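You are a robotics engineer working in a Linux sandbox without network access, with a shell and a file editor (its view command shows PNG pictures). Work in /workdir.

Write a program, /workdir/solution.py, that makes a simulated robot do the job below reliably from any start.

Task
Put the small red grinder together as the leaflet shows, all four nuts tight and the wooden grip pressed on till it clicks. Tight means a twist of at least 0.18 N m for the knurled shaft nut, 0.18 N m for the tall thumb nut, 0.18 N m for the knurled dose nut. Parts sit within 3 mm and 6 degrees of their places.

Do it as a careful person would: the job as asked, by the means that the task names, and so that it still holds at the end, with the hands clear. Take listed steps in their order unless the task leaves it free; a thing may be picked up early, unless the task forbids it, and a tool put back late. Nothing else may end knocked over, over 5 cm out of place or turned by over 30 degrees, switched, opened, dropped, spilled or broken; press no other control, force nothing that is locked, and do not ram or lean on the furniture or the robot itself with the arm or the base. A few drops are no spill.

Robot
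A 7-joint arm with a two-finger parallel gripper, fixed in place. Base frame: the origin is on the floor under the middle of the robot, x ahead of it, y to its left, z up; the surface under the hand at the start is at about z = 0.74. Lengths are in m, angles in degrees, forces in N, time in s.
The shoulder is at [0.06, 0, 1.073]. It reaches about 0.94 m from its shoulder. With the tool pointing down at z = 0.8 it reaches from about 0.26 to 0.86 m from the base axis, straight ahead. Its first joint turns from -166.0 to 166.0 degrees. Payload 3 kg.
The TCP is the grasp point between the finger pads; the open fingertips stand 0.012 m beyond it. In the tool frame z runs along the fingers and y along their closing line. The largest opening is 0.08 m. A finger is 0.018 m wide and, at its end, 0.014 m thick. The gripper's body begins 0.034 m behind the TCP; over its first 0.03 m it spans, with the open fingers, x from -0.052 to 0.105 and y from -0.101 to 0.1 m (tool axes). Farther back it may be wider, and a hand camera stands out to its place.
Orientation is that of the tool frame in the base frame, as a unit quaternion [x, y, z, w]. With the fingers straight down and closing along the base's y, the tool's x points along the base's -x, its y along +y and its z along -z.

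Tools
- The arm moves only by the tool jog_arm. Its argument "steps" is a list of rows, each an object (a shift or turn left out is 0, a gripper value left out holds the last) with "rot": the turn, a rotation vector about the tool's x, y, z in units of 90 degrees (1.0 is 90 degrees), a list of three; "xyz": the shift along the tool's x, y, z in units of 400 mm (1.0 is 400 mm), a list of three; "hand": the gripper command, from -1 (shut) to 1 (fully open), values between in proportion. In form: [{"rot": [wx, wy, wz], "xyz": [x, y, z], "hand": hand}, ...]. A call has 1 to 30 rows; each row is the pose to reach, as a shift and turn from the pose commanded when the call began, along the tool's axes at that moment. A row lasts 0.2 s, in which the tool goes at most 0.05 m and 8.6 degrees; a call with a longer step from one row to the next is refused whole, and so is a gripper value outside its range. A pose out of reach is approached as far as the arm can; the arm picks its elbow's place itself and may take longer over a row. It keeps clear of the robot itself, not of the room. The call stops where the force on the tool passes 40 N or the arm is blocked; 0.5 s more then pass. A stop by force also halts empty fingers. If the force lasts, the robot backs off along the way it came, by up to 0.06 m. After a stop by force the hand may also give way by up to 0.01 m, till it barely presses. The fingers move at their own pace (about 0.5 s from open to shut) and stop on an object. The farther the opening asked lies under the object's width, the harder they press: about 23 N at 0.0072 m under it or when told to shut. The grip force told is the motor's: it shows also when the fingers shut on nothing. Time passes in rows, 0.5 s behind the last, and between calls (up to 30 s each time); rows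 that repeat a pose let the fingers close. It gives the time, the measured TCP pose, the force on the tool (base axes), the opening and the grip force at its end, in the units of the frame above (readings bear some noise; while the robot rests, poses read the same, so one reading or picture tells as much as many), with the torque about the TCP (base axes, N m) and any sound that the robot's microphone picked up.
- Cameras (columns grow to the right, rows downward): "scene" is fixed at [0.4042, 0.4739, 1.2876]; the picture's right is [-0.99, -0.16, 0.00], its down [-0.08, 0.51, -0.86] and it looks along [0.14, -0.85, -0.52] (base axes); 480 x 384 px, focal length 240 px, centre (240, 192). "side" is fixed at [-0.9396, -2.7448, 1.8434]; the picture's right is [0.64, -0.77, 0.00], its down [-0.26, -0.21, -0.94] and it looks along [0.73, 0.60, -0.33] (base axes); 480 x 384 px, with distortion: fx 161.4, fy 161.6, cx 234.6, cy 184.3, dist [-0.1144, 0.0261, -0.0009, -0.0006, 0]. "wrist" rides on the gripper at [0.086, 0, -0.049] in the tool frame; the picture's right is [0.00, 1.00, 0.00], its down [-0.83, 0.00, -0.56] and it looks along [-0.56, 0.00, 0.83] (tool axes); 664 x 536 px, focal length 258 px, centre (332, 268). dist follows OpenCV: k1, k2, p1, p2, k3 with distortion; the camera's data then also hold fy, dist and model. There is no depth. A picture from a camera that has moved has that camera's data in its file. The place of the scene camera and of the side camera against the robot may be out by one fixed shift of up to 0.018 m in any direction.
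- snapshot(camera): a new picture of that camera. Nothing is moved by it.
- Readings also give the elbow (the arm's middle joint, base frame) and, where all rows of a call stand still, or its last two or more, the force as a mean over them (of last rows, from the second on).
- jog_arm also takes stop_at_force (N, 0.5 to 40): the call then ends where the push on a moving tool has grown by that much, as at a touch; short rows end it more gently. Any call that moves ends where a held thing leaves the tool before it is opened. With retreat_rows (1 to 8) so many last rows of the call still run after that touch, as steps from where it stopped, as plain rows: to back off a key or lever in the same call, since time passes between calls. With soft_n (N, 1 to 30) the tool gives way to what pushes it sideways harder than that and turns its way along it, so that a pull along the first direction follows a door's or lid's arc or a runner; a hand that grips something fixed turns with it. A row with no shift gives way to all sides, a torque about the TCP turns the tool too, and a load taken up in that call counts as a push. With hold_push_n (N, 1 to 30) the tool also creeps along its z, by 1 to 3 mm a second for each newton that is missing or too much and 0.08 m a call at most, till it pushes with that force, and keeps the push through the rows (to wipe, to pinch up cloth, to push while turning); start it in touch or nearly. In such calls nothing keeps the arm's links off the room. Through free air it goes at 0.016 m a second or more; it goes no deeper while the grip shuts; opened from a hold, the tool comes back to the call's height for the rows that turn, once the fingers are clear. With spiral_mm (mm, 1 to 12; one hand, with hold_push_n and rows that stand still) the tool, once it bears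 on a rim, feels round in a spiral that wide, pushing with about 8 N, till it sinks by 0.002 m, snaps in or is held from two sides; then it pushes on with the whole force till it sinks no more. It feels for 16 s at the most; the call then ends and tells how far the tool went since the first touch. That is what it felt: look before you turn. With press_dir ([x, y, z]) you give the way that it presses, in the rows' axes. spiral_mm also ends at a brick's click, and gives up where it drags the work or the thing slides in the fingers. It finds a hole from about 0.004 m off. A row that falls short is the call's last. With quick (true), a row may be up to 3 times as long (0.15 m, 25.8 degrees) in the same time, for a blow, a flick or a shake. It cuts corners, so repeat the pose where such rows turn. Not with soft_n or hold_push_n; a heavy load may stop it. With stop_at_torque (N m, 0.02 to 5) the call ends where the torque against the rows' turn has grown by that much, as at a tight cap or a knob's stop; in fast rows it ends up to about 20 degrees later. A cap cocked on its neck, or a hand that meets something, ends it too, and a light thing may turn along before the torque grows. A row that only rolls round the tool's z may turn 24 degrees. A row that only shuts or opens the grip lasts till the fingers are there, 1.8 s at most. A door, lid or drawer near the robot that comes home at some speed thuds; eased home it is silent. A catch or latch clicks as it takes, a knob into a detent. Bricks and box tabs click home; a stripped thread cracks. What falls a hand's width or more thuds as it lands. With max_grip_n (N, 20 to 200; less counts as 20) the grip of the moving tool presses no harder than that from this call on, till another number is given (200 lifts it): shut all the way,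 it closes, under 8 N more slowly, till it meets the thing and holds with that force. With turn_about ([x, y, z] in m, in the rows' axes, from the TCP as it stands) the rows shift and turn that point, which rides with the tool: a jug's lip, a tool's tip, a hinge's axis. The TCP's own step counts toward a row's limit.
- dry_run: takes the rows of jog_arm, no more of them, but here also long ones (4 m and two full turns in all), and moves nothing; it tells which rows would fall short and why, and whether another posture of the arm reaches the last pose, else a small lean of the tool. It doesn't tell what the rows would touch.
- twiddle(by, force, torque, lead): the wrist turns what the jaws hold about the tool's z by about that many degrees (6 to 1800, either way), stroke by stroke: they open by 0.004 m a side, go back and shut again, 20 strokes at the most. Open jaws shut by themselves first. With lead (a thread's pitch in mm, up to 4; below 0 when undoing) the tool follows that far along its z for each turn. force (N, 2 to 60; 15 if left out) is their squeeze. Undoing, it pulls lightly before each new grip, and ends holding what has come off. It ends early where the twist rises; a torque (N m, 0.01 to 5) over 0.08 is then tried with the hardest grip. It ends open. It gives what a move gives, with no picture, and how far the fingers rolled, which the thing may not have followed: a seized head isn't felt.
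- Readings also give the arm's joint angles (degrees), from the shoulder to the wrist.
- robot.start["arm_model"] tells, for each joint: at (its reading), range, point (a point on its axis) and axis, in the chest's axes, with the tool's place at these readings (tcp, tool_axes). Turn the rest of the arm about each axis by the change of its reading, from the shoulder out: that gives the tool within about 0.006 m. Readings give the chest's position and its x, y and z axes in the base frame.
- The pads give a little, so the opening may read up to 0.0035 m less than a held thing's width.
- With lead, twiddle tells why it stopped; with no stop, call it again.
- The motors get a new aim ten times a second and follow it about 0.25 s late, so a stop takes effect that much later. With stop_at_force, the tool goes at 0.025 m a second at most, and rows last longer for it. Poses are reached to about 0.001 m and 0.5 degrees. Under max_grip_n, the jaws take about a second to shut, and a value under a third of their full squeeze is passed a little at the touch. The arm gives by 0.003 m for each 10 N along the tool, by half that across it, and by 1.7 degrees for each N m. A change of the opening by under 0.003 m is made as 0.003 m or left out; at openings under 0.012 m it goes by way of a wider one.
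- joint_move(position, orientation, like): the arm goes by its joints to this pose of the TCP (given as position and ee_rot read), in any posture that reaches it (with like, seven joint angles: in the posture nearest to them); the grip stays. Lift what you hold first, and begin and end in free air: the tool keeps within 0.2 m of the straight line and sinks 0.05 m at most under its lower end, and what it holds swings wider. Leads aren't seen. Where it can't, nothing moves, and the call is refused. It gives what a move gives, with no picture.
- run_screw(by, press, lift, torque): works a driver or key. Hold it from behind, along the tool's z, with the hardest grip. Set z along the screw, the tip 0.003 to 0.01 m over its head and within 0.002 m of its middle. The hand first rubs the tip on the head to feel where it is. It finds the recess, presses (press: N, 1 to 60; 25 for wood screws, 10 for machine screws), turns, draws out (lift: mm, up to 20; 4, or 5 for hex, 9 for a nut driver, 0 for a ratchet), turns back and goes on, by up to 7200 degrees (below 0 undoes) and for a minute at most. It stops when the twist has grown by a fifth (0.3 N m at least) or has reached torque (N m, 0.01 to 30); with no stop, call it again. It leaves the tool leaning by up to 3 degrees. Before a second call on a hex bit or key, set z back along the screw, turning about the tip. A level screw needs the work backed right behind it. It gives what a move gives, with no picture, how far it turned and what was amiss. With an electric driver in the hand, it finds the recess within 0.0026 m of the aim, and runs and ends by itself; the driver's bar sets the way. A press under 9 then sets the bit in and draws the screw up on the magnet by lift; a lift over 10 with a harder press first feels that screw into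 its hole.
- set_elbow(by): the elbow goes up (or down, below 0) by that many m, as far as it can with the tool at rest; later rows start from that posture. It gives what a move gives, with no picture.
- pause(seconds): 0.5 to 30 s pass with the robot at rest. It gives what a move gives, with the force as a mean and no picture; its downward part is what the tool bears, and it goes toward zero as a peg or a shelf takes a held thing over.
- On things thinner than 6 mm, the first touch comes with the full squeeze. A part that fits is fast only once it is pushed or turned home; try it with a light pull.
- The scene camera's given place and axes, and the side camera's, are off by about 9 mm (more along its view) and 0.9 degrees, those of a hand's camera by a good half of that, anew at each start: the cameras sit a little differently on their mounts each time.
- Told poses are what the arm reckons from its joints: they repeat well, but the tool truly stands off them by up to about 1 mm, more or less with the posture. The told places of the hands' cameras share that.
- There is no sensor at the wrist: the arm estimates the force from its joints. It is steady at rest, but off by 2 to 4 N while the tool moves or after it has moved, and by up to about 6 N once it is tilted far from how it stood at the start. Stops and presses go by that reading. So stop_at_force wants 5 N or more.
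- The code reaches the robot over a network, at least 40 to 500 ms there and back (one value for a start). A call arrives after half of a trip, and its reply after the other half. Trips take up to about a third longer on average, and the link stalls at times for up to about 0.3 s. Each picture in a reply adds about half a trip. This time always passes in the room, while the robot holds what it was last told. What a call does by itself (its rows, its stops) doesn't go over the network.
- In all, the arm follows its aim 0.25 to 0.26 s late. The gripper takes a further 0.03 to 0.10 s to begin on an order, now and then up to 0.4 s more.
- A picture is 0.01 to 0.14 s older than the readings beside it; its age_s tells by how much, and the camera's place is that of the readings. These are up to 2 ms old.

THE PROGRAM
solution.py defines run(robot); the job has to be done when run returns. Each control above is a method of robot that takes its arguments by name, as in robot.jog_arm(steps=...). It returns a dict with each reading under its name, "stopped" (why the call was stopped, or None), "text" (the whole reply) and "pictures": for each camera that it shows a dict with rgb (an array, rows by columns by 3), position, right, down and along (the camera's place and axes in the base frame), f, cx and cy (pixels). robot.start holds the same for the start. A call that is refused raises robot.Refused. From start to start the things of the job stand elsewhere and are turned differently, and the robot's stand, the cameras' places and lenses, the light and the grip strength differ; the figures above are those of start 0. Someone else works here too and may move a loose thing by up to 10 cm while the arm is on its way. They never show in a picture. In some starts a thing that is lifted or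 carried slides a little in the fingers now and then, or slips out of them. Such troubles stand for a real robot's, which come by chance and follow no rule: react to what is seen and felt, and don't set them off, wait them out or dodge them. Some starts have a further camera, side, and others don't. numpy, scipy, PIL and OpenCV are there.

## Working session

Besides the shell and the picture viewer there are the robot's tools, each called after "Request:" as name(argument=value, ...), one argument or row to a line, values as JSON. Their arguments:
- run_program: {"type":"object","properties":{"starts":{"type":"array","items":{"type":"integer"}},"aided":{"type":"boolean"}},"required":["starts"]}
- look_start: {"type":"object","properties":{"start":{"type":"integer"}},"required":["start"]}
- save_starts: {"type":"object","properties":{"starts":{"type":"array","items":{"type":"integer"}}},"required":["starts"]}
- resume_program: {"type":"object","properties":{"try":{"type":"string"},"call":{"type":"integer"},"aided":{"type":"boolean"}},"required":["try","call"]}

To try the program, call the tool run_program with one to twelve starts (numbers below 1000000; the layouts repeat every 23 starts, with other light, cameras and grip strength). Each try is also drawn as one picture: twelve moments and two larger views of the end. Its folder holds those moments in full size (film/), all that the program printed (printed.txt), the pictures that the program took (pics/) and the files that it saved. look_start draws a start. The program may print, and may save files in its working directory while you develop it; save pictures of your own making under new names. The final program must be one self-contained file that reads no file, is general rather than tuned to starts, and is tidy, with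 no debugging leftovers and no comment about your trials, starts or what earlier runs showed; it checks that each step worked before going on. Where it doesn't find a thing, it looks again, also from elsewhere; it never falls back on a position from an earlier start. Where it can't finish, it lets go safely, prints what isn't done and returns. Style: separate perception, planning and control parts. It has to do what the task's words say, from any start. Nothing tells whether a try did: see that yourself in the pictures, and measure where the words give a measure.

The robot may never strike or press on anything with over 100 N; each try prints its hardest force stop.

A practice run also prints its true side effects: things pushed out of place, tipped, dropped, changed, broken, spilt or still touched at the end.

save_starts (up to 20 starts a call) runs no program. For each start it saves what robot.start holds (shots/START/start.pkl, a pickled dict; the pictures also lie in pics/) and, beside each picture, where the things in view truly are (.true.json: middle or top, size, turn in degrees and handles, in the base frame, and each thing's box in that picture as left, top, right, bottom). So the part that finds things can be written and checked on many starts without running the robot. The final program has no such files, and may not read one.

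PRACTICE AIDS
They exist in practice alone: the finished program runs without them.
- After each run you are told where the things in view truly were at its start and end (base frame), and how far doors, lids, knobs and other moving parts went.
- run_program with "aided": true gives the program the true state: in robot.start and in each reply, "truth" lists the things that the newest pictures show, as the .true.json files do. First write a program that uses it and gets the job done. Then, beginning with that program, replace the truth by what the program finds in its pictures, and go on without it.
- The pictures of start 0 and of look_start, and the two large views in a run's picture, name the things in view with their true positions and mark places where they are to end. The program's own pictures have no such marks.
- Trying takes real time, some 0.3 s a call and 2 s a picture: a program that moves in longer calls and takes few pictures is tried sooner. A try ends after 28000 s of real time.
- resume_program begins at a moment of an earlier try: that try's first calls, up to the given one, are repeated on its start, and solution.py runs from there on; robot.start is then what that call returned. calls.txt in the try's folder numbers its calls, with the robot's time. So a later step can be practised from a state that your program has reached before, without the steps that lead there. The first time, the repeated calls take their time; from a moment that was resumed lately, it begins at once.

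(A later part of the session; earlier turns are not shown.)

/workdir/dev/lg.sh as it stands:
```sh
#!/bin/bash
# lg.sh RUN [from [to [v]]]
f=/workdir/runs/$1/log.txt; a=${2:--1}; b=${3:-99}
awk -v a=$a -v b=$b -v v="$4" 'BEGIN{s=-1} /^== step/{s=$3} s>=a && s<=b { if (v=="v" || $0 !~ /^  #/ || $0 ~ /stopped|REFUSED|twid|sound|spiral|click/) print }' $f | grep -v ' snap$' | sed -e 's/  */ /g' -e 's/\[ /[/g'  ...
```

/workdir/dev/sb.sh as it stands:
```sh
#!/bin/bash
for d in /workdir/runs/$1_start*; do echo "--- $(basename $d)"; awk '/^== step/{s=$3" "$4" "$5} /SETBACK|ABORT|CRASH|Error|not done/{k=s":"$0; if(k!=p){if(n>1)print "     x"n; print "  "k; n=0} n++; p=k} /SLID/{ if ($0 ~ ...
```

Request:
run_program(
  starts=[138,139,140,141,142,143,190,145,146,147,148,152],
  aided=true,
)

```text
start 138: the program ran to its end; ended at 2827 s after 906 calls; force stops 0; side effects: none; picture: runs/028_start138/film.png
truly, at the start (base frame, m): burr carrier middle [0.608, -0.125, 0.747], turned 149.0 degrees; burr ring middle [0.589, 0.141, 0.744], turned 45.0 degrees; coil spring middle [0.673, 0.119, 0.747], turned -70.0 degrees; burr housing middle [0.786, 0.099, 0.765], turned -153.0 degrees; amber hopper middle [0.663, -0.304, 0.789], turned -133.0 degrees; finger guard middle [0.83, -0.152, 0.778], turned -142.0 degrees; large hopper lid middle [0.498, -0.509, 0.755], turned 138.0 degrees; doser star middle [0.447, -0.035, 0.75], turned 35.0 degrees; dose plate middle [0.332, -0.395, 0.747], turned -131.0 degrees; doser sweeper middle [0.143, -0.379, 0.746], turned -155.0 degrees; doser glass middle [0.322, -0.661, 0.779], turned 105.0 degrees; small doser lid middle [0.058, -0.482, 0.755], turned -107.0 degrees; grounds tray middle [0.258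, -0.302, 0.748], turned -132.0 degrees; knurled shaft nut middle [0.788, -0.249, 0.747], turned 52.0 degrees; tall thumb nut middle [0.562, -0.184, 0.752], turned 13.0 degrees; tall thumb nut middle [0.63, 0.191, 0.751], turned -114.0 degrees
truly, at the end (base frame, m): coil spring middle [0.489, -0.325, 0.896], turned 50.0 degrees; burr housing middle [0.527, -0.287, 0.912], turned -135.0 degrees; amber hopper middle [0.527, -0.287, 0.973], turned -88.0 degrees; large hopper lid middle [0.527, -0.286, 1.031], turned -117.0 degrees; dose plate middle [0.448, -0.208, 0.867], turned -6.0 degrees; doser glass middle [0.447, -0.206, 0.879], turned -136.0 degrees; small doser lid middle [0.448, -0.208, 0.927], turned -72.0 degrees; grounds tray middle [0.43, -0.191, 0.764], turned 45.0 degrees; tall thumb nut middle [0.565, -0.248, 0.932], turned 22.0 degrees; tall thumb nut middle [0.489, -0.324, 0.932], turned 67.0 degrees; wooden lever grip middle [0.384, -0.271, 0.849], turned -114.0 degrees

start 139: the program ran to its end; ended at 2383 s after 902 calls; force stops 0; side effects: none; picture: runs/028_start139/film.png
truly, at the start (base frame, m): burr carrier middle [0.497, 0.696, 0.747], turned -40.0 degrees; burr ring middle [0.309, 0.453, 0.744], turned 27.0 degrees; coil spring middle [0.09, 0.69, 0.751], turned 19.0 degrees; coil spring middle [0.227, 0.422, 0.761], turned -146.0 degrees; burr housing middle [0.229, 0.678, 0.765], turned -153.0 degrees; amber hopper middle [0.39, 0.554, 0.789], turned 46.0 degrees; finger guard middle [0.211, 0.818, 0.778], turned 54.0 degrees; large hopper lid middle [0.67, 0.395, 0.755], turned -46.0 degrees; doser star middle [0.54, 0.068, 0.75], turned 124.0 degrees; dose plate middle [0.565, 0.608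, 0.747], turned 1.0 degrees; doser sweeper middle [0.596, 0.252, 0.746], turned -161.0 degrees; doser glass middle [0.742, 0.297, 0.779], turned -37.0 degrees; small doser lid middle [0.681, 0.1, 0.755], turned -134.0 degrees; grounds tray middle [0.487, 0.183, 0.748], turned 137.0 degrees; knurled shaft nut middle [0.011, 0.626, 0.747], turned -139.0 degrees; tall thumb nut middle [0.107, 0.467, 0.753], turned 23.0 degrees
truly, at the end (base frame, m): burr housing middle [0.499, 0.456, 0.912], turned -45.0 degrees; amber hopper middle [0.499, 0.457, 0.973], turned 32.0 degrees; large hopper lid middle [0.499, 0.456, 1.031], turned -62.0 degrees; doser star middle [0.42, 0.377, 0.85], turned -105.0 degrees; dose plate middle [0.42, 0.377, 0.867], turned 164.0 degrees; doser glass middle [0.418, 0.375, 0.879], turned -45.0 degrees; small doser lid middle [0.42, 0.377, 0.927], turned -89.0 degrees; grounds tray middle [0.403, 0.359, 0.764], turned 135.0 degrees; tall thumb nut middle [0.537, 0.418, 0.932], turned -10.0 degrees; tall thumb nut middle [0.46, 0.494, 0.932], turned 12.0 degrees; wooden lever grip middle [0.483, 0.313, 0.849], turned -55.0 degrees

start 140: the program ran to its end; ended at 2308 s after 842 calls; force stops 0; side effects: none; picture: runs/028_start140/film.png
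truly, at the start (base frame, m): burr carrier middle [0.465, 0.543, 0.747], turned -65.0 degrees; burr ring middle [0.179, 0.741, 0.744], turned 167.0 degrees; coil spring middle [0.11, 0.554, 0.751], turned -53.0 degrees; coil spring middle [0.04, 0.564, 0.751], turned 145.0 degrees; burr housing middle [0.067, 0.78, 0.765], turned 52.0 degrees; amber hopper middle [0.333, 0.612, 0.789], turned -111.0 degrees; finger guard middle [0.211, 0.531, 0.778], turned 122.0 degrees; large hopper lid middle [0.551, 0.385, 0.755], turned 54.0 degrees; doser star middle [0.413, 0.323, 0.75], turned -8.0 degrees; dose plate middle [0.503, 0.221, 0.747], turned 162.0 degrees; doser sweeper middle [0.562, 0.177, 0.746], turned 44.0 degrees; doser glass middle [0.638, 0.258, 0.779], turned -113.0 degrees; small doser lid middle [0.629, 0.051, 0.755], turned 68.0 degrees; grounds tray middle [0.345, 0.152, 0.748], turned -127.0 degrees; knurled shaft nut middle [0.16, 0.586, 0.747], turned 160.0 degrees; tall thumb nut middle [0.283, 0.707, 0.753], turned -1.0 degrees
truly, at the end (base frame, m): coil spring middle [0.395, 0.418, 0.896], turned -89.0 degrees; burr housing middle [0.358, 0.456, 0.912], turned -45.0 degrees; amber hopper middle [0.358, 0.456, 0.973], turned -156.0 degrees; large hopper lid middle [0.358, 0.456, 1.031], turned -1.0 degrees; doser glass middle [0.276, 0.375, 0.879], turned -44.0 degrees; small doser lid middle [0.278, 0.376, 0.927], turned 92.0 degrees; grounds tray middle [0.261, 0.359, 0.764], turned -45.0 degrees; tall thumb nut middle [0.395, 0.418, 0.932], turned 14.0 degrees; tall thumb nut middle [0.319, 0.494, 0.932], turned 72.0 degrees; wooden lever grip middle [0.342, 0.313, 0.849], turned -31.0 degrees

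start 141: the program ran to its end; ended at 2583 s after 987 calls; force stops 0; side effects: none; picture: runs/028_start141/film.png
truly, at the start (base frame, m): burr carrier middle [0.624, 0.549, 0.747], turned -81.0 degrees; burr ring middle [0.695, 0.317, 0.744], turned 70.0 degrees; coil spring middle [0.707, 0.609, 0.751], turned 88.0 degrees; coil spring middle [0.37, 0.487, 0.751], turned 145.0 degrees; burr housing middle [0.555, 0.423, 0.765], turned -178.0 degrees; amber hopper middle [0.531, 0.312, 0.789], turned 179.0 degrees; finger guard middle [0.76, 0.477, 0.778], turned -52.0 degrees; large hopper lid middle [0.676, -0.038, 0.755], turned -61.0 degrees; doser star middle [0.772, 0.168, 0.75], turned 106.0 degrees; dose plate middle [0.528, -0.126, 0.747], turned 129.0 degrees; doser sweeper middle [0.525, -0.275, 0.746], turned 86.0 degrees; doser glass middle [0.668, -0.271, 0.779], turned -115.0 degrees; small doser lid middle [0.418, -0.292, 0.755], turned -139.0 degrees; grounds tray middle [0.475, 0.014, 0.748], turned 115.0 degrees; knurled shaft nut middle [0.45, 0.626, 0.747], turned 10.0 degrees; tall thumb nut middle [0.44, 0.584, 0.751], turned -81.0 degrees
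truly, at the end (base frame, m): coil spring middle [0.626, 0.117, 0.896], turned 44.0 degrees; burr housing middle [0.626, 0.17, 0.912], turned -90.0 degrees; amber hopper middle [0.626, 0.17, 0.973], turned 169.0 degrees; large hopper lid middle [0.627, 0.17, 1.031], turned -111.0 degrees; dose plate middle [0.513, 0.17, 0.867], turned -101.0 degrees; doser sweeper middle [0.513, 0.17, 0.88], turned 92.0 degrees; doser glass middle [0.511, 0.17, 0.879], turned -90.0 degrees; small doser lid middle [0.514, 0.17, 0.927], turned -69.0 degrees; grounds tray middle [0.488, 0.169, 0.764], turned 90.0 degrees; tall thumb nut middle [0.625, 0.116, 0.932], turned -22.0 degrees; tall thumb nut middle [0.625, 0.224, 0.932], turned 90.0 degrees; wooden lever grip middle [0.513, 0.08, 0.849], turned -49.0 degrees

start 142: the program ran to its end; ended at 2807 s after 1025 calls; force stops 0; side effects: none; picture: runs/028_start142/film.png
truly, at the start (base frame, m): burr carrier middle [0.294, 0.534, 0.747], turned -133.0 degrees; burr ring middle [-0.055, 0.674, 0.744], turned -1.0 degrees; burr housing middle [0.181, 0.605, 0.765], turned -117.0 degrees; amber hopper middle [0.494, 0.578, 0.789], turned 104.0 degrees; finger guard middle [0.4, 0.686, 0.778], turned -53.0 degrees; large hopper lid middle [0.568, 0.347, 0.755], turned 36.0 degrees; doser star middle [0.477, 0.279, 0.75], turned -45.0 degrees; dose plate middle [0.619, 0.226, 0.747], turned -61.0 degrees; doser sweeper middle [0.523, 0.164, 0.746], turned 65.0 degrees; doser glass middle [0.726, 0.175, 0.779], turned 136.0 degrees; small doser lid middle [0.675, -0.001, 0.755], turned 33.0 degrees; grounds tray middle [0.41, 0.194, 0.748], turned -47.0 degrees; knurled shaft nut middle [0.302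, 0.74, 0.747], turned 37.0 degrees; tall thumb nut middle [0.015, 0.62, 0.753], turned 174.0 degrees; tall thumb nut middle [0.181, 0.382, 0.753], turned 96.0 degrees; knurled dose nut middle [0.608, 0.119, 0.749], turned -120.0 degrees
truly, at the end (base frame, m): burr housing middle [0.428, 0.456, 0.912], turned -45.0 degrees; amber hopper middle [0.428, 0.457, 0.973], turned 159.0 degrees; large hopper lid middle [0.428, 0.457, 1.031], turned -29.0 degrees; doser star middle [0.349, 0.377, 0.85], turned 135.0 degrees; dose plate middle [0.349, 0.377, 0.867], turned 49.0 degrees; doser glass middle [0.348, 0.376, 0.879], turned -46.0 degrees; small doser lid middle [0.35, 0.378, 0.927], turned 88.0 degrees; grounds tray middle [0.332, 0.359, 0.764], turned 135.0 degrees; tall thumb nut middle [0.466, 0.418, 0.932], turned -2.0 degrees; tall thumb nut middle [0.39, 0.494, 0.932], turned -155.0 degrees; wooden lever grip middle [0.412, 0.313, 0.849], turned -10.0 degrees

start 143: the program ran to its end; ended at 2554 s after 1003 calls; force stops 0; side effects: none; picture: runs/028_start143/film.png
truly, at the start (base frame, m): burr carrier middle [0.208, 0.34, 0.747], turned -10.0 degrees; burr ring middle [0.52, 0.561, 0.744], turned 136.0 degrees; coil spring middle [0.088, 0.813, 0.751], turned 177.0 degrees; coil spring middle [0.08, 0.416, 0.751], turned -71.0 degrees; burr housing middle [0.157, 0.7, 0.765], turned 94.0 degrees; amber hopper middle [0.349, 0.554, 0.79], turned 141.0 degrees; finger guard middle [0.381, 0.74, 0.778], turned -5.0 degrees; large hopper lid middle [0.592, 0.374, 0.755], turned 152.0 degrees; doser star middle [0.502, 0.255, 0.75], turned -62.0 degrees; dose plate middle [0.566, 0.18, 0.747], turned -56.0 degrees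; doser sweeper middle [0.825, 0.221, 0.746], turned -70.0 degrees; doser glass middle [0.725, 0.277, 0.779], turned 148.0 degrees; small doser lid middle [0.691, 0.022, 0.755], turned -140.0 degrees; grounds tray middle [0.435, 0.15, 0.748], turned -45.0 degrees; knurled shaft nut middle [-0.053, 0.694, 0.747], turned 3.0 degrees; tall thumb nut middle [0.047, 0.655, 0.753], turned 40.0 degrees
truly, at the end (base frame, m): coil spring middle [0.466, 0.419, 0.896], turned -178.0 degrees; burr housing middle [0.428, 0.456, 0.912], turned -45.0 degrees; amber hopper middle [0.428, 0.457, 0.973], turned 145.0 degrees; large hopper lid middle [0.427, 0.456, 1.031], turned 87.0 degrees; doser glass middle [0.347, 0.375, 0.879], turned -45.0 degrees; small doser lid middle [0.348, 0.377, 0.927], turned -95.0 degrees; grounds tray middle [0.332, 0.359, 0.764], turned 135.0 degrees; tall thumb nut middle [0.39, 0.494, 0.932], turned -103.0 degrees; tall thumb nut middle [0.466, 0.418, 0.932], turned 7.0 degrees; wooden lever grip middle [0.412, 0.313, 0.849], turned -56.0 degrees

start 190: the program ran to its end; ended at 2582 s after 901 calls; force stops 0; side effects: none; picture: runs/028_start190/film.png
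truly, at the start (base frame, m): burr carrier middle [0.482, 0.058, 0.747], turned 43.0 degrees; burr ring middle [0.519, 0.474, 0.744], turned -26.0 degrees; coil spring middle [0.575, 0.364, 0.751], turned -16.0 degrees; coil spring middle [0.711, 0.181, 0.751], turned -145.0 degrees; burr housing middle [0.778, 0.456, 0.765], turned -179.0 degrees; amber hopper middle [0.811, 0.161, 0.789], turned -2.0 degrees; finger guard middle [0.792, 0.321, 0.778], turned 42.0 degrees; large hopper lid middle [0.867, -0.014, 0.755], turned 104.0 degrees; doser star middle [0.672, -0.137, 0.75], turned -63.0 degrees; dose plate middle [0.471, -0.255, 0.747], turned -6.0 degrees; doser sweeper middle [0.778, -0.125, 0.746], turned -161.0 degrees; doser glass middle [0.765, -0.296, 0.779], turned 137.0 degrees; small doser lid middle [0.565, -0.308, 0.755], turned 6.0 degrees; grounds tray middle [0.532, -0.145, 0.748], turned -101.0 degrees; knurled shaft nut middle [0.689, 0.264, 0.747], turned 117.0 degrees; tall thumb nut middle [0.511, 0.443, 0.755], turned -45.0 degrees
truly, at the end (base frame, m): coil spring middle [0.725, -0.035, 0.896], turned -47.0 degrees; coil spring middle [0.725, 0.074, 0.896], turned -135.0 degrees; burr housing middle [0.725, 0.02, 0.912], turned -90.0 degrees; amber hopper middle [0.726, 0.02, 0.973], turned -42.0 degrees; large hopper lid middle [0.725, 0.02, 1.031], turned -26.0 degrees; doser glass middle [0.611, 0.019, 0.879], turned -89.0 degrees; small doser lid middle [0.614, 0.02, 0.927], turned 46.0 degrees; grounds tray middle [0.589, 0.019, 0.764], turned 90.0 degrees; tall thumb nut middle [0.725, -0.034, 0.932], turned -86.0 degrees; tall thumb nut middle [0.725, 0.074, 0.932], turned 106.0 degrees; wooden lever grip middle [0.613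, -0.07, 0.849], turned -80.0 degrees

start 145: the program ran to its end; ended at 2139 s after 808 calls; force stops 0; side effects: none; picture: runs/028_start145/film.png
truly, at the start (base frame, m): burr carrier middle [0.571, 0.487, 0.747], turned 19.0 degrees; burr ring middle [0.792, 0.369, 0.744], turned 167.0 degrees; coil spring middle [0.353, 0.307, 0.751], turned 141.0 degrees; coil spring middle [0.479, 0.328, 0.751], turned 173.0 degrees; burr housing middle [0.487, 0.625, 0.765], turned 140.0 degrees; amber hopper middle [0.655, 0.32, 0.792], turned -90.0 degrees; finger guard middle [0.771, 0.181, 0.778], turned -88.0 degrees; large hopper lid middle [0.68, -0.032, 0.755], turned -27.0 degrees; doser star middle [0.537, -0.02, 0.75], turned -85.0 degrees; dose plate middle [0.611, -0.358, 0.747], turned -8.0 degrees; doser sweeper middle [0.563, -0.224, 0.746], turned -9.0 degrees; doser glass middle [0.699, -0.186, 0.779], turned 124.0 degrees; small doser lid middle [0.51, -0.397, 0.755], turned 4.0 degrees; grounds tray middle [0.424, -0.073, 0.748], turned -88.0 degrees; tall thumb nut middle [0.717, 0.415, 0.753], turned -61.0 degrees; tall thumb nut middle [0.369, 0.072, 0.753], turned 88.0 degrees
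truly, at the end (base frame, m): coil spring middle [0.625, 0.066, 0.896], turned 172.0 degrees; burr housing middle [0.626, 0.12, 0.912], turned -90.0 degrees; amber hopper middle [0.626, 0.12, 0.973], turned -110.0 degrees; finger guard middle [0.626, 0.121, 0.975], turned -59.0 degrees; large hopper lid middle [0.626, 0.119, 1.031], turned -77.0 degrees; dose plate middle [0.513, 0.12, 0.867], turned 126.0 degrees; doser glass middle [0.511, 0.119, 0.879], turned -91.0 degrees; small doser lid middle [0.513, 0.12, 0.927], turned 64.0 degrees; grounds tray middle [0.489, 0.119, 0.764], turned 90.0 degrees; tall thumb nut middle [0.625, 0.174, 0.932], turned 52.0 degrees; tall thumb nut middle [0.625, 0.066, 0.932], turned -43.0 degrees; wooden lever grip middle [0.513, 0.03, 0.849], turned -104.0 degrees

start 146: the program ran to its end; ended at 2339 s after 907 calls; force stops 0; side effects: none; picture: runs/028_start146/film.png
truly, at the start (base frame, m): burr carrier middle [0.299, 0.773, 0.747], turned -10.0 degrees; burr ring middle [-0.074, 0.627, 0.744], turned -40.0 degrees; coil spring middle [0.304, 0.516, 0.751], turned -101.0 degrees; coil spring middle [0.447, 0.661, 0.751], turned -170.0 degrees; burr housing middle [0.199, 0.693, 0.765], turned 23.0 degrees; amber hopper middle [0.367, 0.605, 0.79], turned 34.0 degrees; finger guard middle [0.227, 0.496, 0.778], turned -117.0 degrees; large hopper lid middle [0.661, 0.29, 0.755], turned -147.0 degrees; doser star middle [0.546, 0.525, 0.75], turned -47.0 degrees; dose plate middle [0.629, -0.033, 0.747], turned -128.0 degrees; doser sweeper middle [0.598, 0.172, 0.746], turned -3.0 degrees; doser glass middle [0.705, 0.103, 0.779], turned 163.0 degrees; small doser lid middle [0.537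, 0.066, 0.755], turned -65.0 degrees; grounds tray middle [0.414, 0.215, 0.748], turned -52.0 degrees; knurled shaft nut middle [0.156, 0.583, 0.747], turned 43.0 degrees; tall thumb nut middle [0.179, 0.362, 0.751], turned 27.0 degrees
truly, at the end (base frame, m): burr housing middle [0.428, 0.457, 0.912], turned -45.0 degrees; amber hopper middle [0.429, 0.456, 0.973], turned 40.0 degrees; finger guard middle [0.429, 0.456, 0.975], turned -141.0 degrees; large hopper lid middle [0.429, 0.457, 1.031], turned -121.0 degrees; doser star middle [0.349, 0.377, 0.85], turned -104.0 degrees; dose plate middle [0.348, 0.378, 0.867], turned 38.0 degrees; doser glass middle [0.347, 0.375, 0.879], turned -44.0 degrees; small doser lid middle [0.349, 0.377, 0.927], turned -20.0 degrees; grounds tray middle [0.332, 0.359, 0.764], turned 135.0 degrees; tall thumb nut middle [0.466, 0.418, 0.932], turned 23.0 degrees; wooden lever grip middle [0.412, 0.313, 0.849], turned -61.0 degrees

start 147: the program ran to its end; ended at 2702 s after 1014 calls; force stops 0; side effects: none; picture: runs/028_start147/film.png
truly, at the start (base frame, m): burr carrier middle [0.257, 0.364, 0.747], turned 60.0 degrees; burr ring middle [0.418, 0.581, 0.744], turned 33.0 degrees; coil spring middle [0.385, 0.644, 0.751], turned -159.0 degrees; coil spring middle [0.536, 0.604, 0.751], turned -165.0 degrees; burr housing middle [0.436, 0.738, 0.765], turned -88.0 degrees; amber hopper middle [0.466, 0.399, 0.789], turned -61.0 degrees; finger guard middle [0.622, 0.688, 0.778], turned -61.0 degrees; large hopper lid middle [0.478, 0.08, 0.755], turned -1.0 degrees; doser star middle [0.639, 0.228, 0.75], turned 170.0 degrees; dose plate middle [0.388, -0.041, 0.747], turned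 172.0 degrees; doser glass middle [0.528, -0.143, 0.779], turned 27.0 degrees; small doser lid middle [0.332, -0.2, 0.755], turned -142.0 degrees; grounds tray middle [0.3, 0.106, 0.748], turned -89.0 degrees; knurled shaft nut middle [0.279, 0.736, 0.747], turned 1.0 degrees; knurled dose nut middle [0.458, -0.053, 0.749], turned 13.0 degrees; wooden lever grip middle [0.61, 0.484, 0.751], turned 101.0 degrees
truly, at the end (base frame, m): coil spring middle [0.475, 0.216, 0.896], turned 161.0 degrees; burr housing middle [0.476, 0.27, 0.912], turned -90.0 degrees; amber hopper middle [0.476, 0.27, 0.973], turned -111.0 degrees; large hopper lid middle [0.475, 0.27, 1.031], turned 48.0 degrees; doser star middle [0.363, 0.269, 0.85], turned -29.0 degrees; dose plate middle [0.363, 0.27, 0.867], turned -42.0 degrees; doser glass middle [0.36, 0.27, 0.879], turned -88.0 degrees; small doser lid middle [0.363, 0.27, 0.927], turned -52.0 degrees; grounds tray middle [0.339, 0.269, 0.764], turned 90.0 degrees; tall thumb nut middle [0.475, 0.216, 0.932], turned -47.0 degrees; wooden lever grip middle [0.363, 0.18, 0.849], turned -113.0 degrees
truly, parts that move: brown carton left top flap turns from 90 (shut) to 0 (open) degrees: 0 at the start, 0 to 0 on the way, 0 at the end; brown carton back top flap turns from 90 (shut) to 0 (open) degrees: 0 at the start, 0 to 0 on the way, 0 at the end

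start 148: the program ran to its end; ended at 2084 s after 789 calls; force stops 0; side effects: none; picture: runs/028_start148/film.png
truly, at the start (base frame, m): burr carrier middle [0.582, 0.559, 0.747], turned 109.0 degrees; burr ring middle [0.35, 0.412, 0.744], turned 155.0 degrees; coil spring middle [0.451, 0.45, 0.751], turned 72.0 degrees; burr housing middle [0.363, 0.804, 0.765], turned -115.0 degrees; amber hopper middle [0.478, 0.659, 0.789], turned -160.0 degrees; finger guard middle [0.194, 0.596, 0.778], turned -113.0 degrees; large hopper lid middle [0.757, 0.287, 0.755], turned 8.0 degrees; doser star middle [0.353, 0.269, 0.75], turned 15.0 degrees; dose plate middle [0.672, 0.182, 0.747], turned 108.0 degrees; doser sweeper middle [0.779, 0.092, 0.746], turned 121.0 degrees; doser glass middle [0.86, 0.136, 0.779], turned -35.0 degrees; small doser lid middle [0.757, -0.065, 0.755], turned -125.0 degrees; grounds tray middle [0.523, 0.142, 0.748], turned 118.0 degrees; knurled shaft nut middle [0.407, 0.472, 0.747], turned 114.0 degrees; tall thumb nut middle [0.353, 0.534, 0.753], turned -1.0 degrees; tall thumb nut middle [0.296, 0.468, 0.753], turned -73.0 degrees
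truly, at the end (base frame, m): coil spring middle [0.608, 0.347, 0.896], turned 28.0 degrees; burr housing middle [0.57, 0.386, 0.912], turned -45.0 degrees; amber hopper middle [0.57, 0.385, 0.973], turned 175.0 degrees; large hopper lid middle [0.57, 0.385, 1.031], turned -37.0 degrees; doser glass middle [0.488, 0.304, 0.879], turned -46.0 degrees; small doser lid middle [0.49, 0.306, 0.927], turned -80.0 degrees; grounds tray middle [0.472, 0.29, 0.764], turned 135.0 degrees; tall thumb nut middle [0.531, 0.424, 0.932], turned 114.0 degrees; tall thumb nut middle [0.607, 0.347, 0.932], turned -31.0 degrees; wooden lever grip middle [0.554, 0.243, 0.849], turned -32.0 degrees

start 152: the program ran to its end; ended at 2698 s after 934 calls; force stops 0; side effects: none; picture: runs/028_start152/film.png
truly, at the start (base frame, m): burr carrier middle [0.412, 0.499, 0.747], turned 99.0 degrees; burr ring middle [0.295, 0.562, 0.744], turned 47.0 degrees; coil spring middle [0.314, 0.495, 0.751], turned 131.0 degrees; burr housing middle [0.301, 0.707, 0.765], turned -42.0 degrees; amber hopper middle [0.535, 0.614, 0.789], turned -55.0 degrees; finger guard middle [0.459, 0.759, 0.778], turned -65.0 degrees; large hopper lid middle [0.685, 0.544, 0.755], turned 59.0 degrees; doser star middle [0.867, 0.082, 0.75], turned -135.0 degrees; dose plate middle [0.75, 0.201, 0.747], turned -30.0 degrees; doser sweeper middle [0.849, 0.19, 0.746], turned 46.0 degrees; doser glass middle [0.669, 0.055, 0.779], turned -48.0 degrees; small doser lid middle [0.706, 0.307, 0.755], turned -34.0 degrees; grounds tray middle [0.57, 0.248, 0.748], turned -46.0 degrees; knurled shaft nut middle [0.115, 0.705, 0.747], turned -103.0 degrees; tall thumb nut middle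 [0.327, 0.549, 0.753], turned -125.0 degrees; tall thumb nut middle [0.387, 0.586, 0.753], turned 15.0 degrees
truly, at the end (base frame, m): coil spring middle [0.531, 0.494, 0.896], turned -88.0 degrees; coil spring middle [0.607, 0.418, 0.896], turned 116.0 degrees; burr housing middle [0.57, 0.457, 0.912], turned -45.0 degrees; amber hopper middle [0.57, 0.457, 0.973], turned -60.0 degrees; large hopper lid middle [0.57, 0.456, 1.031], turned -86.0 degrees; doser glass middle [0.489, 0.374, 0.879], turned -44.0 degrees; small doser lid middle [0.49, 0.377, 0.927], turned -17.0 degrees; grounds tray middle [0.472, 0.36, 0.764], turned -45.0 degrees; tall thumb nut middle [0.607, 0.418, 0.932], turned -30.0 degrees; tall thumb nut middle [0.531, 0.494, 0.932], turned -11.0 degrees; wooden lever grip middle [0.554, 0.313, 0.849], turned -34.0 degrees
```

```bash
cd /workdir; grep -c "leant on" runs/028*/log.txt | tr '\n' ' '; dev/sb.sh 028; cat runs/028*/printed.txt | head
```

```text
runs/028_start138/log.txt:0 runs/028_start139/log.txt:0 runs/028_start140/log.txt:0 runs/028_start141/log.txt:0 runs/028_start142/log.txt:0 runs/028_start143/log.txt:0 runs/028_start145/log.txt:0 runs/028_start146/log.txt:0 runs/028_start147/log.txt:0 runs/028_start148/log.txt:0 runs/028_start152/log.txt:0 runs/028_start190/log.txt:0 --- 028_start138
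--- 028_start139
--- 028_start140
 3 spring : SETBACK the spring is not where it was
 3 spring : SETBACK something is not where it was
 5 burr housing: track s0.75 SLID d[ 0.5 -0.1 3.3] r[0. 0.6 1.2] TRUTH off[-0.6 0.8 -0.3] tilt0 yaw-1
 7 thumb nut: track s0.61 SLID d[-4.7 -0.1 6.1] r[ 0.2 -6.7 -0. ] 
 18 grounds tray: track s0.74 SLID d[-0.3 0.7 3.1] r[-0.7 1.4 0.8] TRUTH off[-0.4 -1.4 -0.2] tilt1 yaw-0
--- 028_start141
 : SETBACK something is not where it was
 1 burr ring: SETBACK the hopper is not where it was
 7 thumb nut: SETBACK the thumb nut does not go in
 13 wooden grip: SETBACK something is not where it was
--- 028_start142
 1 burr ring: SETBACK something is not where it was
 7 thumb nut: track s0.56 SLID d[ 4.4 -0.1 2.3] r[-0.1 8.4 0. ] TRUTH off[ 0.7 -0.5 -4.3] tilt1 yaw173
 7 thumb nut: SETBACK the thumb nut does not go in
 7 thumb nut: SETBACK something is not where it was
--- 028_start143
 6 thumb nut: SETBACK the thumb nut has slipped
 6 thumb nut: SETBACK something is not where it was
 7 thumb nut: track s0.58 SLID d[-2.6 -0. 2.1] r[ 0. 0.5 -0. ] TRUTH off[-0.1 -0.1 0.1] tilt1 yaw-62
 11 dose nut: SETBACK the dose nut is not where it was
 11 dose nut: SETBACK something is not where it was
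 11 dose nut: SETBACK the dose nut has slipped
--- 028_start145
 3 spring : SETBACK the spring is not where it was
 3 spring : SETBACK something is not where it was
--- 028_start146
--- 028_start147
 10 sweeper : SETBACK something is in the way to the sweeper
 x2
 13 wooden grip: SETBACK the wooden grip is not where it was
--- 028_start148
 4 spring : track s0.54 SLID d[-0.5 -0. 2.2] r[-0. 0.7 -0.1] TRUTH off[0. 0.5 0.5] tilt1 yaw-106
 16 finger guard: track s0.82 SLID d[0.4 0.3 4.4] r[-0.3 0.4 0.4] TRUTH off[0.4 0.1 0.6] tilt0 yaw-105
 18 grounds tray: track s0.85 SLID d[ 1. -0.7 3.6] r[ 0.3 3.6 -0.5] TRUTH off[ 0.2 -0.3 0.2] tilt4 yaw180
--- 028_start152
 14 small lid: SETBACK the small lid cannot be placed as it is held
 18 grounds tray: SETBACK the grounds tray has slipped
--- 028_start190
 2 shaft nut: SETBACK something is not where it was
```

View /workdir/runs/028_start152/film.png

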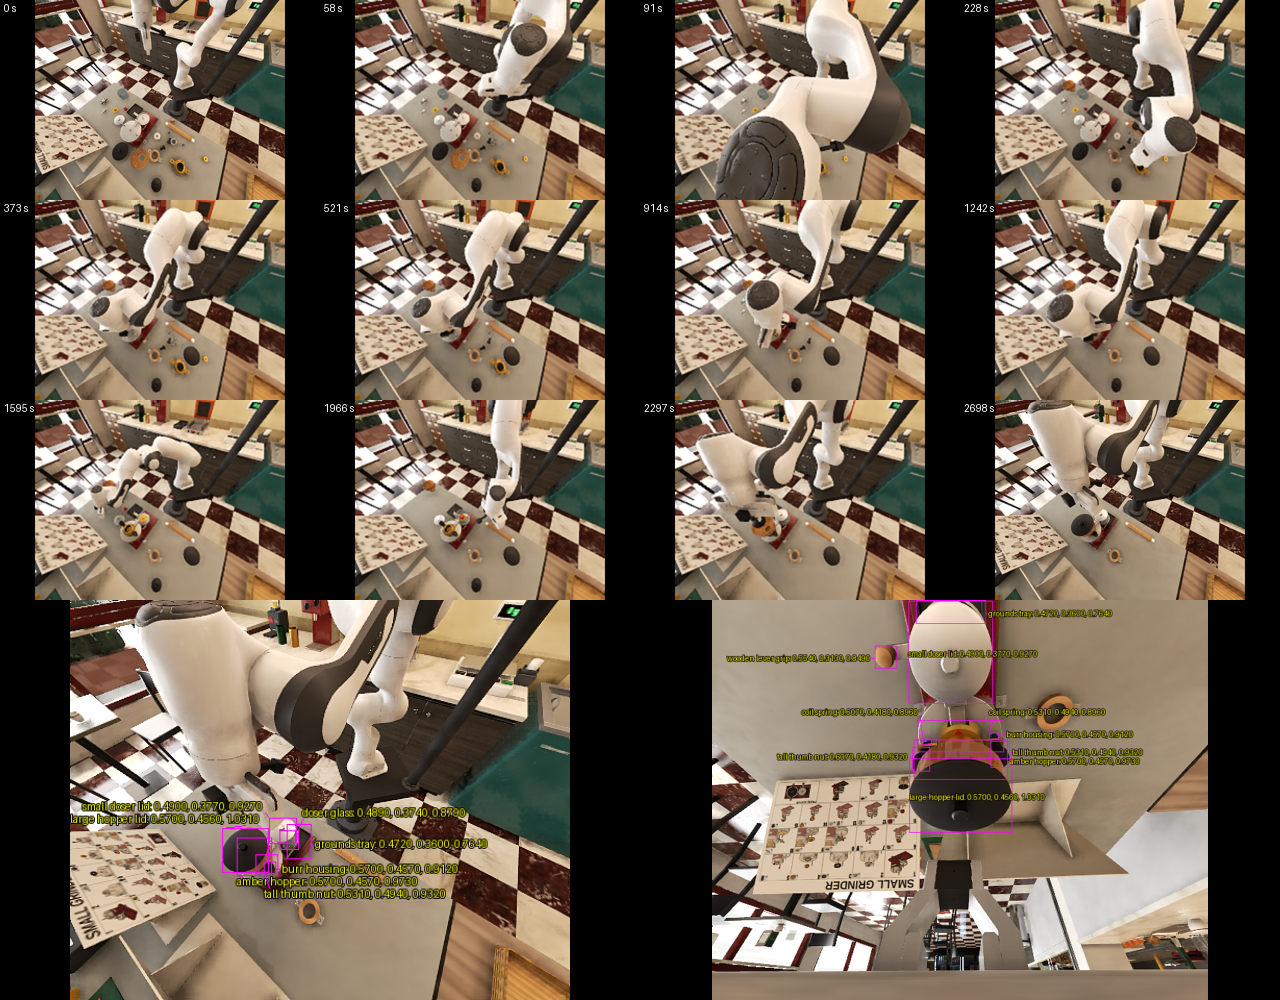

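```bash
cd /workdir && W=230 dev/lg.sh 028_start141 7 7 | head -50; echo; W=230 dev/lg.sh 028_start142 7 7 | head -50
```

```text
== step 7 thumb nut (call 371) 299MB
 plan 16s thumb nut ASIDE 0.2 [c0.2 lean0 w38 o51 t90 at[-79.5 -220.8 13.2] q[31 63 0 67 0 51 -165]] -> [c0.0 lean0 w38 o51 t90 at[88. -280. 13.] q[43 46 0 100 0 35 -63]]
 confirm thumb nut True s0.80 n3 d[0.7 0.3 0.8] r[-0. -0. -0.] TRUTH off[-0.9 -0.3 -0.5] tilt90 yaw197
 grip thumb nut s0.49 n395 o37.9 d[0.1 0.3 0.2] r[0. -0. -0.1] TRUTH off[-0.5 0.1 -0.3] tilt90 yaw196
 track s0.82 TRUTH off[-1.3 0.2 -0.9] tilt90 yaw-34
 confirm thumb nut True s0.37 n2 d[3.3 2. -1.4] r[-0.4 1.4 0.4] TRUTH off[-0.1 -3.8 -1.] tilt79 yaw168
 plan 2s thumb nut direct 6.7 [c0.3 lean14 w26 o39 t89 at[84.6 -281.8 12.] q[50 43 -6 111 -8 15 37]] -> [c6.4 lean75 w26 o39 t0 at[0. -54. 199.] q[45 48 -9 78 -48 107 -45]]
 confirm thumb nut True s0.43 n1 d[0.6 3.1 -4.5] r[-0.6 1.6 4.6] TRUTH off[1. -2.1 2.9] tilt79 yaw168
 confirm thumb nut True s0.49 n3 d[-1.2 -0.4 0.7] r[0.2 -0.5 -2.7] TRUTH off[-0.5 -1.6 2.3] tilt79 yaw168
 grip thumb nut s0.08 n93 o24.0 d[-0.5 -0.1 -0.7] r[-0. 0. -0.] TRUTH off[-1.1 -1. 1.5] tilt80 yaw176
 track s0.51 TRUTH off[0.2 -0.9 -0.3] tilt8 yaw204
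 #431 [8, 6] t1214 [-0.3 -58. 215.1] l75 F[-1.9 -1. 3.4] o23.5 g41 q[63 53 -34 79 -33 100 -52] stopped in row 8 (force)
 #432 [3, 6] t1215 [-0.4 -58.2 215.1] l75 F[-1.6 -0.8 3.8] o23.5 g41 q[62 53 -34 79 -33 100 -53] stopped in row 3 (force)
 #433 [3, 8, 4] t1220 [0.4 -57.6 215.] l75 F[-0.9 -1.6 2.9] o23.5 g41 q[62 53 -34 80 -34 99 -52] the tool went since the first touch: [-0.0008, -0.0004, 0.0] stopped in row 3: it sank and bears again, or is held from two sides; th
 #434 [3, 6.0] t1221 [0.2 -57.8 215.] l75 F[-1.2 -1.7 3.3] o23.5 g41 q[62 53 -34 79 -34 100 -52] stopped in row 3 (force)
 #435 [3, 6.0] t1222 [0.1 -57.6 214.9] l75 F[-1.3 -1.7 3.1] o23.5 g42 q[62 53 -34 79 -34 100 -52] stopped in row 3 (force)
 #436 [2, 12] t1224 [-0.1 -57.9 214.9] l75 F[-2. -1.5 3.3] o23.5 g41 q[62 53 -34 79 -34 100 -52] stopped in row 2 (force)
 #437 [2, 12] t1225 [-0.1 -57.9 214.9] l75 F[-2.1 -1.7 3.4] o23.5 g41 q[62 53 -33 80 -34 100 -52] stopped in row 2 (force)
 track s0.40 TRUTH off[0.1 -0.8 -1.4] tilt5 yaw203
 #444 [8, 6] t1235 [-0.1 -58.1 215.] l75 F[-1.7 -1. 3.8] o23.5 g41 q[62 52 -32 79 -34 100 -52] stopped in row 8 (force)
 #445 [3, 6] t1237 [0.1 -58.2 215.1] l75 F[-1.9 -1.3 4.2] o23.5 g41 q[62 52 -33 79 -34 100 -52] stopped in row 3 (force)
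 #446 [3, 8, 4] t1242 [0.5 -57.7 215.2] l75 F[-0.4 -1.9 3.9] o23.5 g41 q[62 52 -32 80 -34 100 -51] the tool went since the first touch: [-0.0005, -0.0005, 0.0] stopped in row 3: it sank and bears again, or is held from two sides; 
 #447 [3, 6.0] t1243 [0.3 -57.9 215.2] l75 F[-1.1 -1.7 3.2] o23.5 g41 q[62 52 -32 79 -34 100 -52] stopped in row 3 (force)
 #448 [3, 6.0] t1244 [0.2 -57.8 215.2] l75 F[-1.4 -1.7 3.1] o23.5 g41 q[61 52 -32 79 -34 100 -52] stopped in row 3 (force)
 #449 [2, 12] t1246 [0. -57.8 215.2] l75 F[-1.9 -1.4 3.3] o23.5 g41 q[61 52 -32 79 -34 100 -52] stopped in row 2 (force)
 #450 [2, 12] t1247 [-0.1 -58. 215.] l75 F[-2.5 -1.6 3.6] o23.5 g41 q[61 53 -32 79 -35 100 -52] stopped in row 2 (force)
 track s0.42 TRUTH off[0.4 -0.4 -1.1] tilt6 yaw203
 #457 [8, 6] t1257 [0.1 -58. 215.7] l75 F[-0.9 -1.1 1.2] o23.5 g41 q[61 52 -31 79 -35 100 -51] stopped in row 7 (force)
 #458 [3, 6] t1258 [0.1 -58.1 215.3] l75 F[-1.3 -1. 2.8] o23.5 g41 q[61 52 -31 79 -35 100 -51] stopped in row 3 (force)
 #459 [3, 8, 4] t1264 [0.7 -57.8 215.3] l75 F[-1.1 -0.3 3.3] o23.5 g42 q[61 52 -31 80 -35 100 -50] the tool went since the first touch: [-0.0008, -0.0002, 0.0002] stopped in row 3: it sank and bears again, or is held from two side
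 #460 [3, 6.0] t1265 [0.4 -58. 215.2] l75 F[-1.4 -0.8 2.7] o23.5 g41 q[61 52 -31 80 -36 100 -51] stopped in row 3 (force)
 #461 [3, 6.0] t1267 [0.1 -58.3 215.1] l75 F[-0.5 -0.4 2.9] o23.5 g41 q[60 52 -31 79 -36 100 -51] stopped in row 3 (force)
 #462 [2, 12] t1268 [0.1 -58.3 215.1] l75 F[-1.2 -0.6 2.9] o23.5 g41 q[60 52 -31 79 -36 100 -51] stopped in row 2 (force)
 #463 [2, 12] t1269 [0. -58.3 215.1] l75 F[-1.1 -0.9 2.9] o23.5 g42 q[60 52 -31 79 -36 100 -51] stopped in row 2 (force)
 SETBACK the thumb nut does not go in
 track s0.36 TRUTH off[-0.3 -2.4 1.1] tilt84 yaw256
 confirm thumb nut True s0.87 n2 d[0.6 2.9 -5.] r[-10.1 0.1 -0.1] TRUTH off[0.1 -0.4 -0.3] tilt79 yaw245
 plan 1s thumb nut direct 3.9 [c0.9 lean27 w26 o39 t80 at[87.4 -283.2 11.3] q[18 47 25 112 29 10 -84]] -> [c3.1 lean52 w26 o39 t0 at[0. -54. 199.] q[33 51 -4 62 -23 114 -31]]
 confirm thumb nut True s0.92 n3 d[0.2 -0.3 0.2] r[0.1 -0. -0.3] TRUTH off[-0.4 -0.4 -0.3] tilt79 yaw245
 grip thumb nut s0.55 n125 o23.5 d[-0. 0.3 0.] r[0. 0. 0.] TRUTH off[-1. -0.4 -0.3] tilt79 yaw245
 track s0.82 TRUTH off[-0.6 0.6 0.6] tilt0 yaw172
 #496 [8, 6] t1338 [-1.8 -56.8 213.] l53 F[-0.6 -2.4 2.2] o23.5 g41 q[46 54 -26 62 -10 111 -38] stopped in row 8 (force)
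 inspect thumb nut s0.78 d[0.2 -0.3 0.2] r[-0.1 0.2 0.] TRUTH off[-0.7 0.6 -0.2] tilt0 yaw172
 #508 twid[1800, 20, 0.3, np.float64(1.25)] t1422 [-0.2 -54.6 217.4] l0 F[-1.2 -1.3 -1.] o37.7 g0 q[63 24 -44 112 21 52 118] fingers rolled: 1070.0 strokes: 7
 #509 twid[1800, 20, 0.3, np.float64(1.25)] t1482 [0.8 -53.4 213.7] l0 F[-0.6 -0.9 -0.2] o37.7 g0 q[64 24 -45 112 22 52 118] fingers rolled: 900.0 strokes: 6
 #510 twid[1800, 20, 0.3, np.float64(1.25)] t1508 [0.3 -53.7 213.2] l0 F[-0.6 -1.6 -0.8] o37.7 g0 q[53 21 -33 113 15 50 81] fingers rolled: 149.0 strokes: 3 stopped: the twist at the wrist rose to the torque asked for
 inspect thumb nut s0.78 d[0.2 -0.2 0.1] r[-0.1 0.3 0.] TRUTH off[-0.7 0.6 -0.1] tilt0 yaw180

== step 7 thumb nut (call 411) 294MB
 plan 6s thumb nut ASIDE 0.5 [c0.4 lean8 w26 o39 t90 at[227.1 -121.7 12.6] q[75 21 -4 150 -7 16 -18]] -> [c0.1 lean8 w26 o39 t90 at[84. -288. 13.] q[84 40 -5 112 -10 27 -91]]
 confirm thumb nut True s0.87 n3 d[0.1 -1.5 1.3] r[-0.6 -0.1 0.2] TRUTH off[0.9 -0.1 0.4] tilt90 yaw141
 grip thumb nut s0.63 n400 o24.8 d[-0.2 -0.4 -0.2] r[0. -0.1 -0.] TRUTH off[1. 0.1 0.2] tilt90 yaw63
 track s0.80 TRUTH off[0.1 0.6 0.4] tilt90 yaw177
 #443 [14, 5] t1276 [75.9 -279.9 16.3] l8 F[-1.1 1.2 0.6] o24.6 g41 q[66 41 13 110 -32 31 -76] stopped in row 14 (force)
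 confirm thumb nut True s1.02 n2 d[1.5 -4. -1.1] r[0. 0.2 -1.3] TRUTH off[1.2 -0.1 0.1] tilt90 yaw-45
 plan 1s thumb nut direct 6.6 [c0.3 lean15 w26 o39 t90 at[86.1 -283.8 11.9] q[70 42 7 108 18 35 -119]] -> [c6.3 lean75 w26 o39 t0 at[0. -54. 199.] q[75 60 -8 55 -38 126 -42]]
 confirm thumb nut True s0.45 n1 d[-3.2 -0.2 -1.4] r[0. 0.1 0.6] TRUTH off[-1. 2.2 1.6] tilt90 yaw-45
 confirm thumb nut True s0.88 n3 d[3. -0. 1.4] r[-0. -0.5 -0.2] TRUTH off[1.1 0. 0.] tilt90 yaw-45
 grip thumb nut s0.54 n280 o23.4 d[-0.1 -0.2 -0.2] r[-0. -0.1 -0.] TRUTH off[1. 0.1 -0.2] tilt90 yaw-45
 track s0.56 SLID d[4.4 -0.1 2.3] r[-0.1 8.4 0.] TRUTH off[0.7 -0.5 -4.3] tilt1 yaw173
 track s0.59 TRUTH off[0.3 -1.8 -3.2] tilt8 yaw173
 #472 [8, 6] t1334 [-1.7 -55.5 222.4] l66 F[0.9 2.5 1.8] o23.4 g42 q[73 52 -5 64 -35 119 -39] stopped in row 3 (force)
 #473 [8, 6] t1336 [-1.6 -55.5 222.4] l66 F[0.8 2.1 1.7] o23.4 g41 q[73 52 -5 64 -35 119 -39] stopped in row 3 (force)
 #474 [3, 8, 4] t1342 [1. -53.1 214.] l68 F[2.1 3.1 2.4] o23.4 g41 q[73 53 -5 64 -36 119 -38] the tool went since the first touch: [0.0, -0.0037, -0.0085] stopped in row 3: it sank and bears again, or is held from two sides; the c
 #475 [4, 6.0] t1344 [1.1 -52.8 214.1] l67 F[1.8 3.2 2.3] o23.4 g41 q[73 52 -5 65 -35 118 -38] stopped in row 3 (force)
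 #476 [4, 6.0] t1345 [1.1 -52.7 214.1] l67 F[1.8 3.5 1.9] o23.4 g41 q[73 52 -5 65 -35 118 -38] stopped in row 3 (force)
 track s0.62 TRUTH off[0.4 -0.6 -4.] tilt8 yaw173
 #483 [8, 6] t1355 [-1.2 -55.3 222.4] l67 F[2.1 1.5 3.5] o23.4 g41 q[73 52 -5 64 -36 119 -38] stopped in row 3 (force)
 #484 [8, 6] t1357 [-0.9 -55.9 222.3] l67 F[1.8 2.1 2.7] o23.4 g41 q[72 52 -5 63 -35 119 -38] stopped in row 3 (force)
 #485 [3, 8, 4] t1363 [0.6 -52.7 214.2] l68 F[1.1 3.2 2.7] o23.4 g41 q[72 53 -5 64 -36 119 -38] the tool went since the first touch: [0.0007, -0.0034, -0.0083] stopped in row 3: it sank and bears again, or is held from two sides; 
 #486 [4, 6.0] t1364 [0.8 -52.5 214.2] l67 F[1.4 2.5 2.7] o23.4 g41 q[72 53 -4 65 -36 119 -38] stopped in row 3 (force)
 #487 [4, 6.0] t1366 [0.8 -52.4 214.3] l67 F[1.7 2.7 2.8] o23.4 g41 q[72 52 -4 65 -35 118 -38] stopped in row 3 (force)
 track s0.67 TRUTH off[0.5 -1.3 -3.6] tilt9 yaw173
 #494 [8, 6] t1376 [-0.6 -54.8 222.3] l67 F[1.7 1.3 2.5] o23.4 g41 q[72 52 -4 64 -36 119 -38] stopped in row 3 (force)
 #495 [8, 6] t1377 [-0.9 -54.8 222.4] l67 F[1.9 2.3 2.] o23.4 g41 q[72 52 -4 64 -36 119 -38] stopped in row 3 (force)
 #496 [3, 8, 4] t1383 [0.8 -52.7 214.] l68 F[2.3 2.6 1.9] o23.4 g41 q[72 53 -4 64 -36 119 -38] the tool went since the first touch: [0.0004, -0.0027, -0.0082] stopped in row 3: it sank and bears again, or is held from two sides; t
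 #497 [4, 6.0] t1385 [0.9 -52.6 214.1] l67 F[2.1 1.1 2.5] o23.4 g41 q[72 53 -4 64 -36 119 -38] stopped in row 3 (force)
 #498 [4, 6.0] t1386 [1.1 -52.4 214.1] l67 F[1.7 1.6 2.3] o23.4 g41 q[72 52 -4 65 -36 118 -38] stopped in row 3 (force)
 SETBACK the thumb nut does not go in
 track s0.78 TRUTH off[1.3 -2.1 -3.1] tilt21 yaw204
 #506 [14, 5] t1403 [84.7 -287.1 33.8] l54 F[0.7 2. 2.9] o23.4 g41 q[86 61 8 71 -40 94 -28] stopped in row 13 (force)
 #507 [3, 5] t1404 [84.7 -287.1 33.8] l54 F[0.4 2.1 2.5] o23.4 g41 q[86 61 8 71 -40 94 -28] stopped in row 3 (force)
 confirm thumb nut False s-0.00 n2 d[0. 0. 0.] r[0. 0. 0.] TRUTH off[9. 48. 0.] tilt180 yaw-45
 search 0.5 1s found ['thumb nut[92 -240 19]'] missing []
 SETBACK something is not where it was
 search 0.3 0s found [] missing []
 plan 5s thumb nut ASIDE 6.8 [c4.2 lean59 w16 o29 t179 at[92.2 -239.7 19.] q[91 64 -6 67 -24 101 -27]] -> [c1.1 lean30 w16 o29 t90 at[84. -356. 13.] q[57 47 27 112 36 11 -95]]
 confirm thumb nut True s1.00 n1 d[0.1 0. -3.] r[-0.3 -0.1 0.] TRUTH off[0.8 -0.2 3.4] tilt180 yaw-45
 confirm thumb nut True s0.99 n3 d[-0.2 0. 2.8] r[-0.1 -0. 0.] TRUTH off[0.6 -0.1 0.5] tilt180 yaw-45
 grip thumb nut s0.72 n232 o14.6 d[0.1 -0.3 0.1] r[0. 0. 0.] TRUTH off[0.3 0.3 0.5] tilt180 yaw-44
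 track s0.88 TRUTH off[1.5 0.8 -0.] tilt90 yaw-91
 #548 [14, 5] t1491 [83.9 -340. 15.6] l30 F[-0.2 -0.9 0.4] o14.4 g42 q[50 50 33 114 17 9 -82] stopped in row 14 (force)
 plan 1s thumb nut direct 5.6 [c2.8 lean45 w26 o39 t90 at[84. -354.6 12.1] q[97 72 -6 51 -21 93 -35]] -> [c2.4 lean45 w26 o39 t0 at[0. -54. 199.] q[41 33 5 91 31 88 -139]]
 confirm thumb nut True s0.91 n3 d[0.2 -0.1 1.5] r[0.8 0.8 -0.] TRUTH off[1.1 -0.1 0.6] tilt90 yaw-90
 grip thumb nut s0.61 n385 o23.5 d[-0.2 -0.7 -0.3] r[-0. 0.1 0.] TRUTH off[1.6 1. 0.6] tilt90 yaw-90
 track s0.85 TRUTH off[-0. 1.2 -1.] tilt1 yaw-117
 #574 [8, 6] t1545 [-2.6 -49.8 214.5] l45 F[1.1 -3. 1.8] o23.5 g42 q[23 36 28 92 20 84 -132] stopped in row 8 (force)
 inspect thumb nut s0.74 d[-0.1 -0.2 0.3] r[-0.5 1.2 0.] TRUTH off[0.6 0.6 -0.3] tilt0 yaw-117
```

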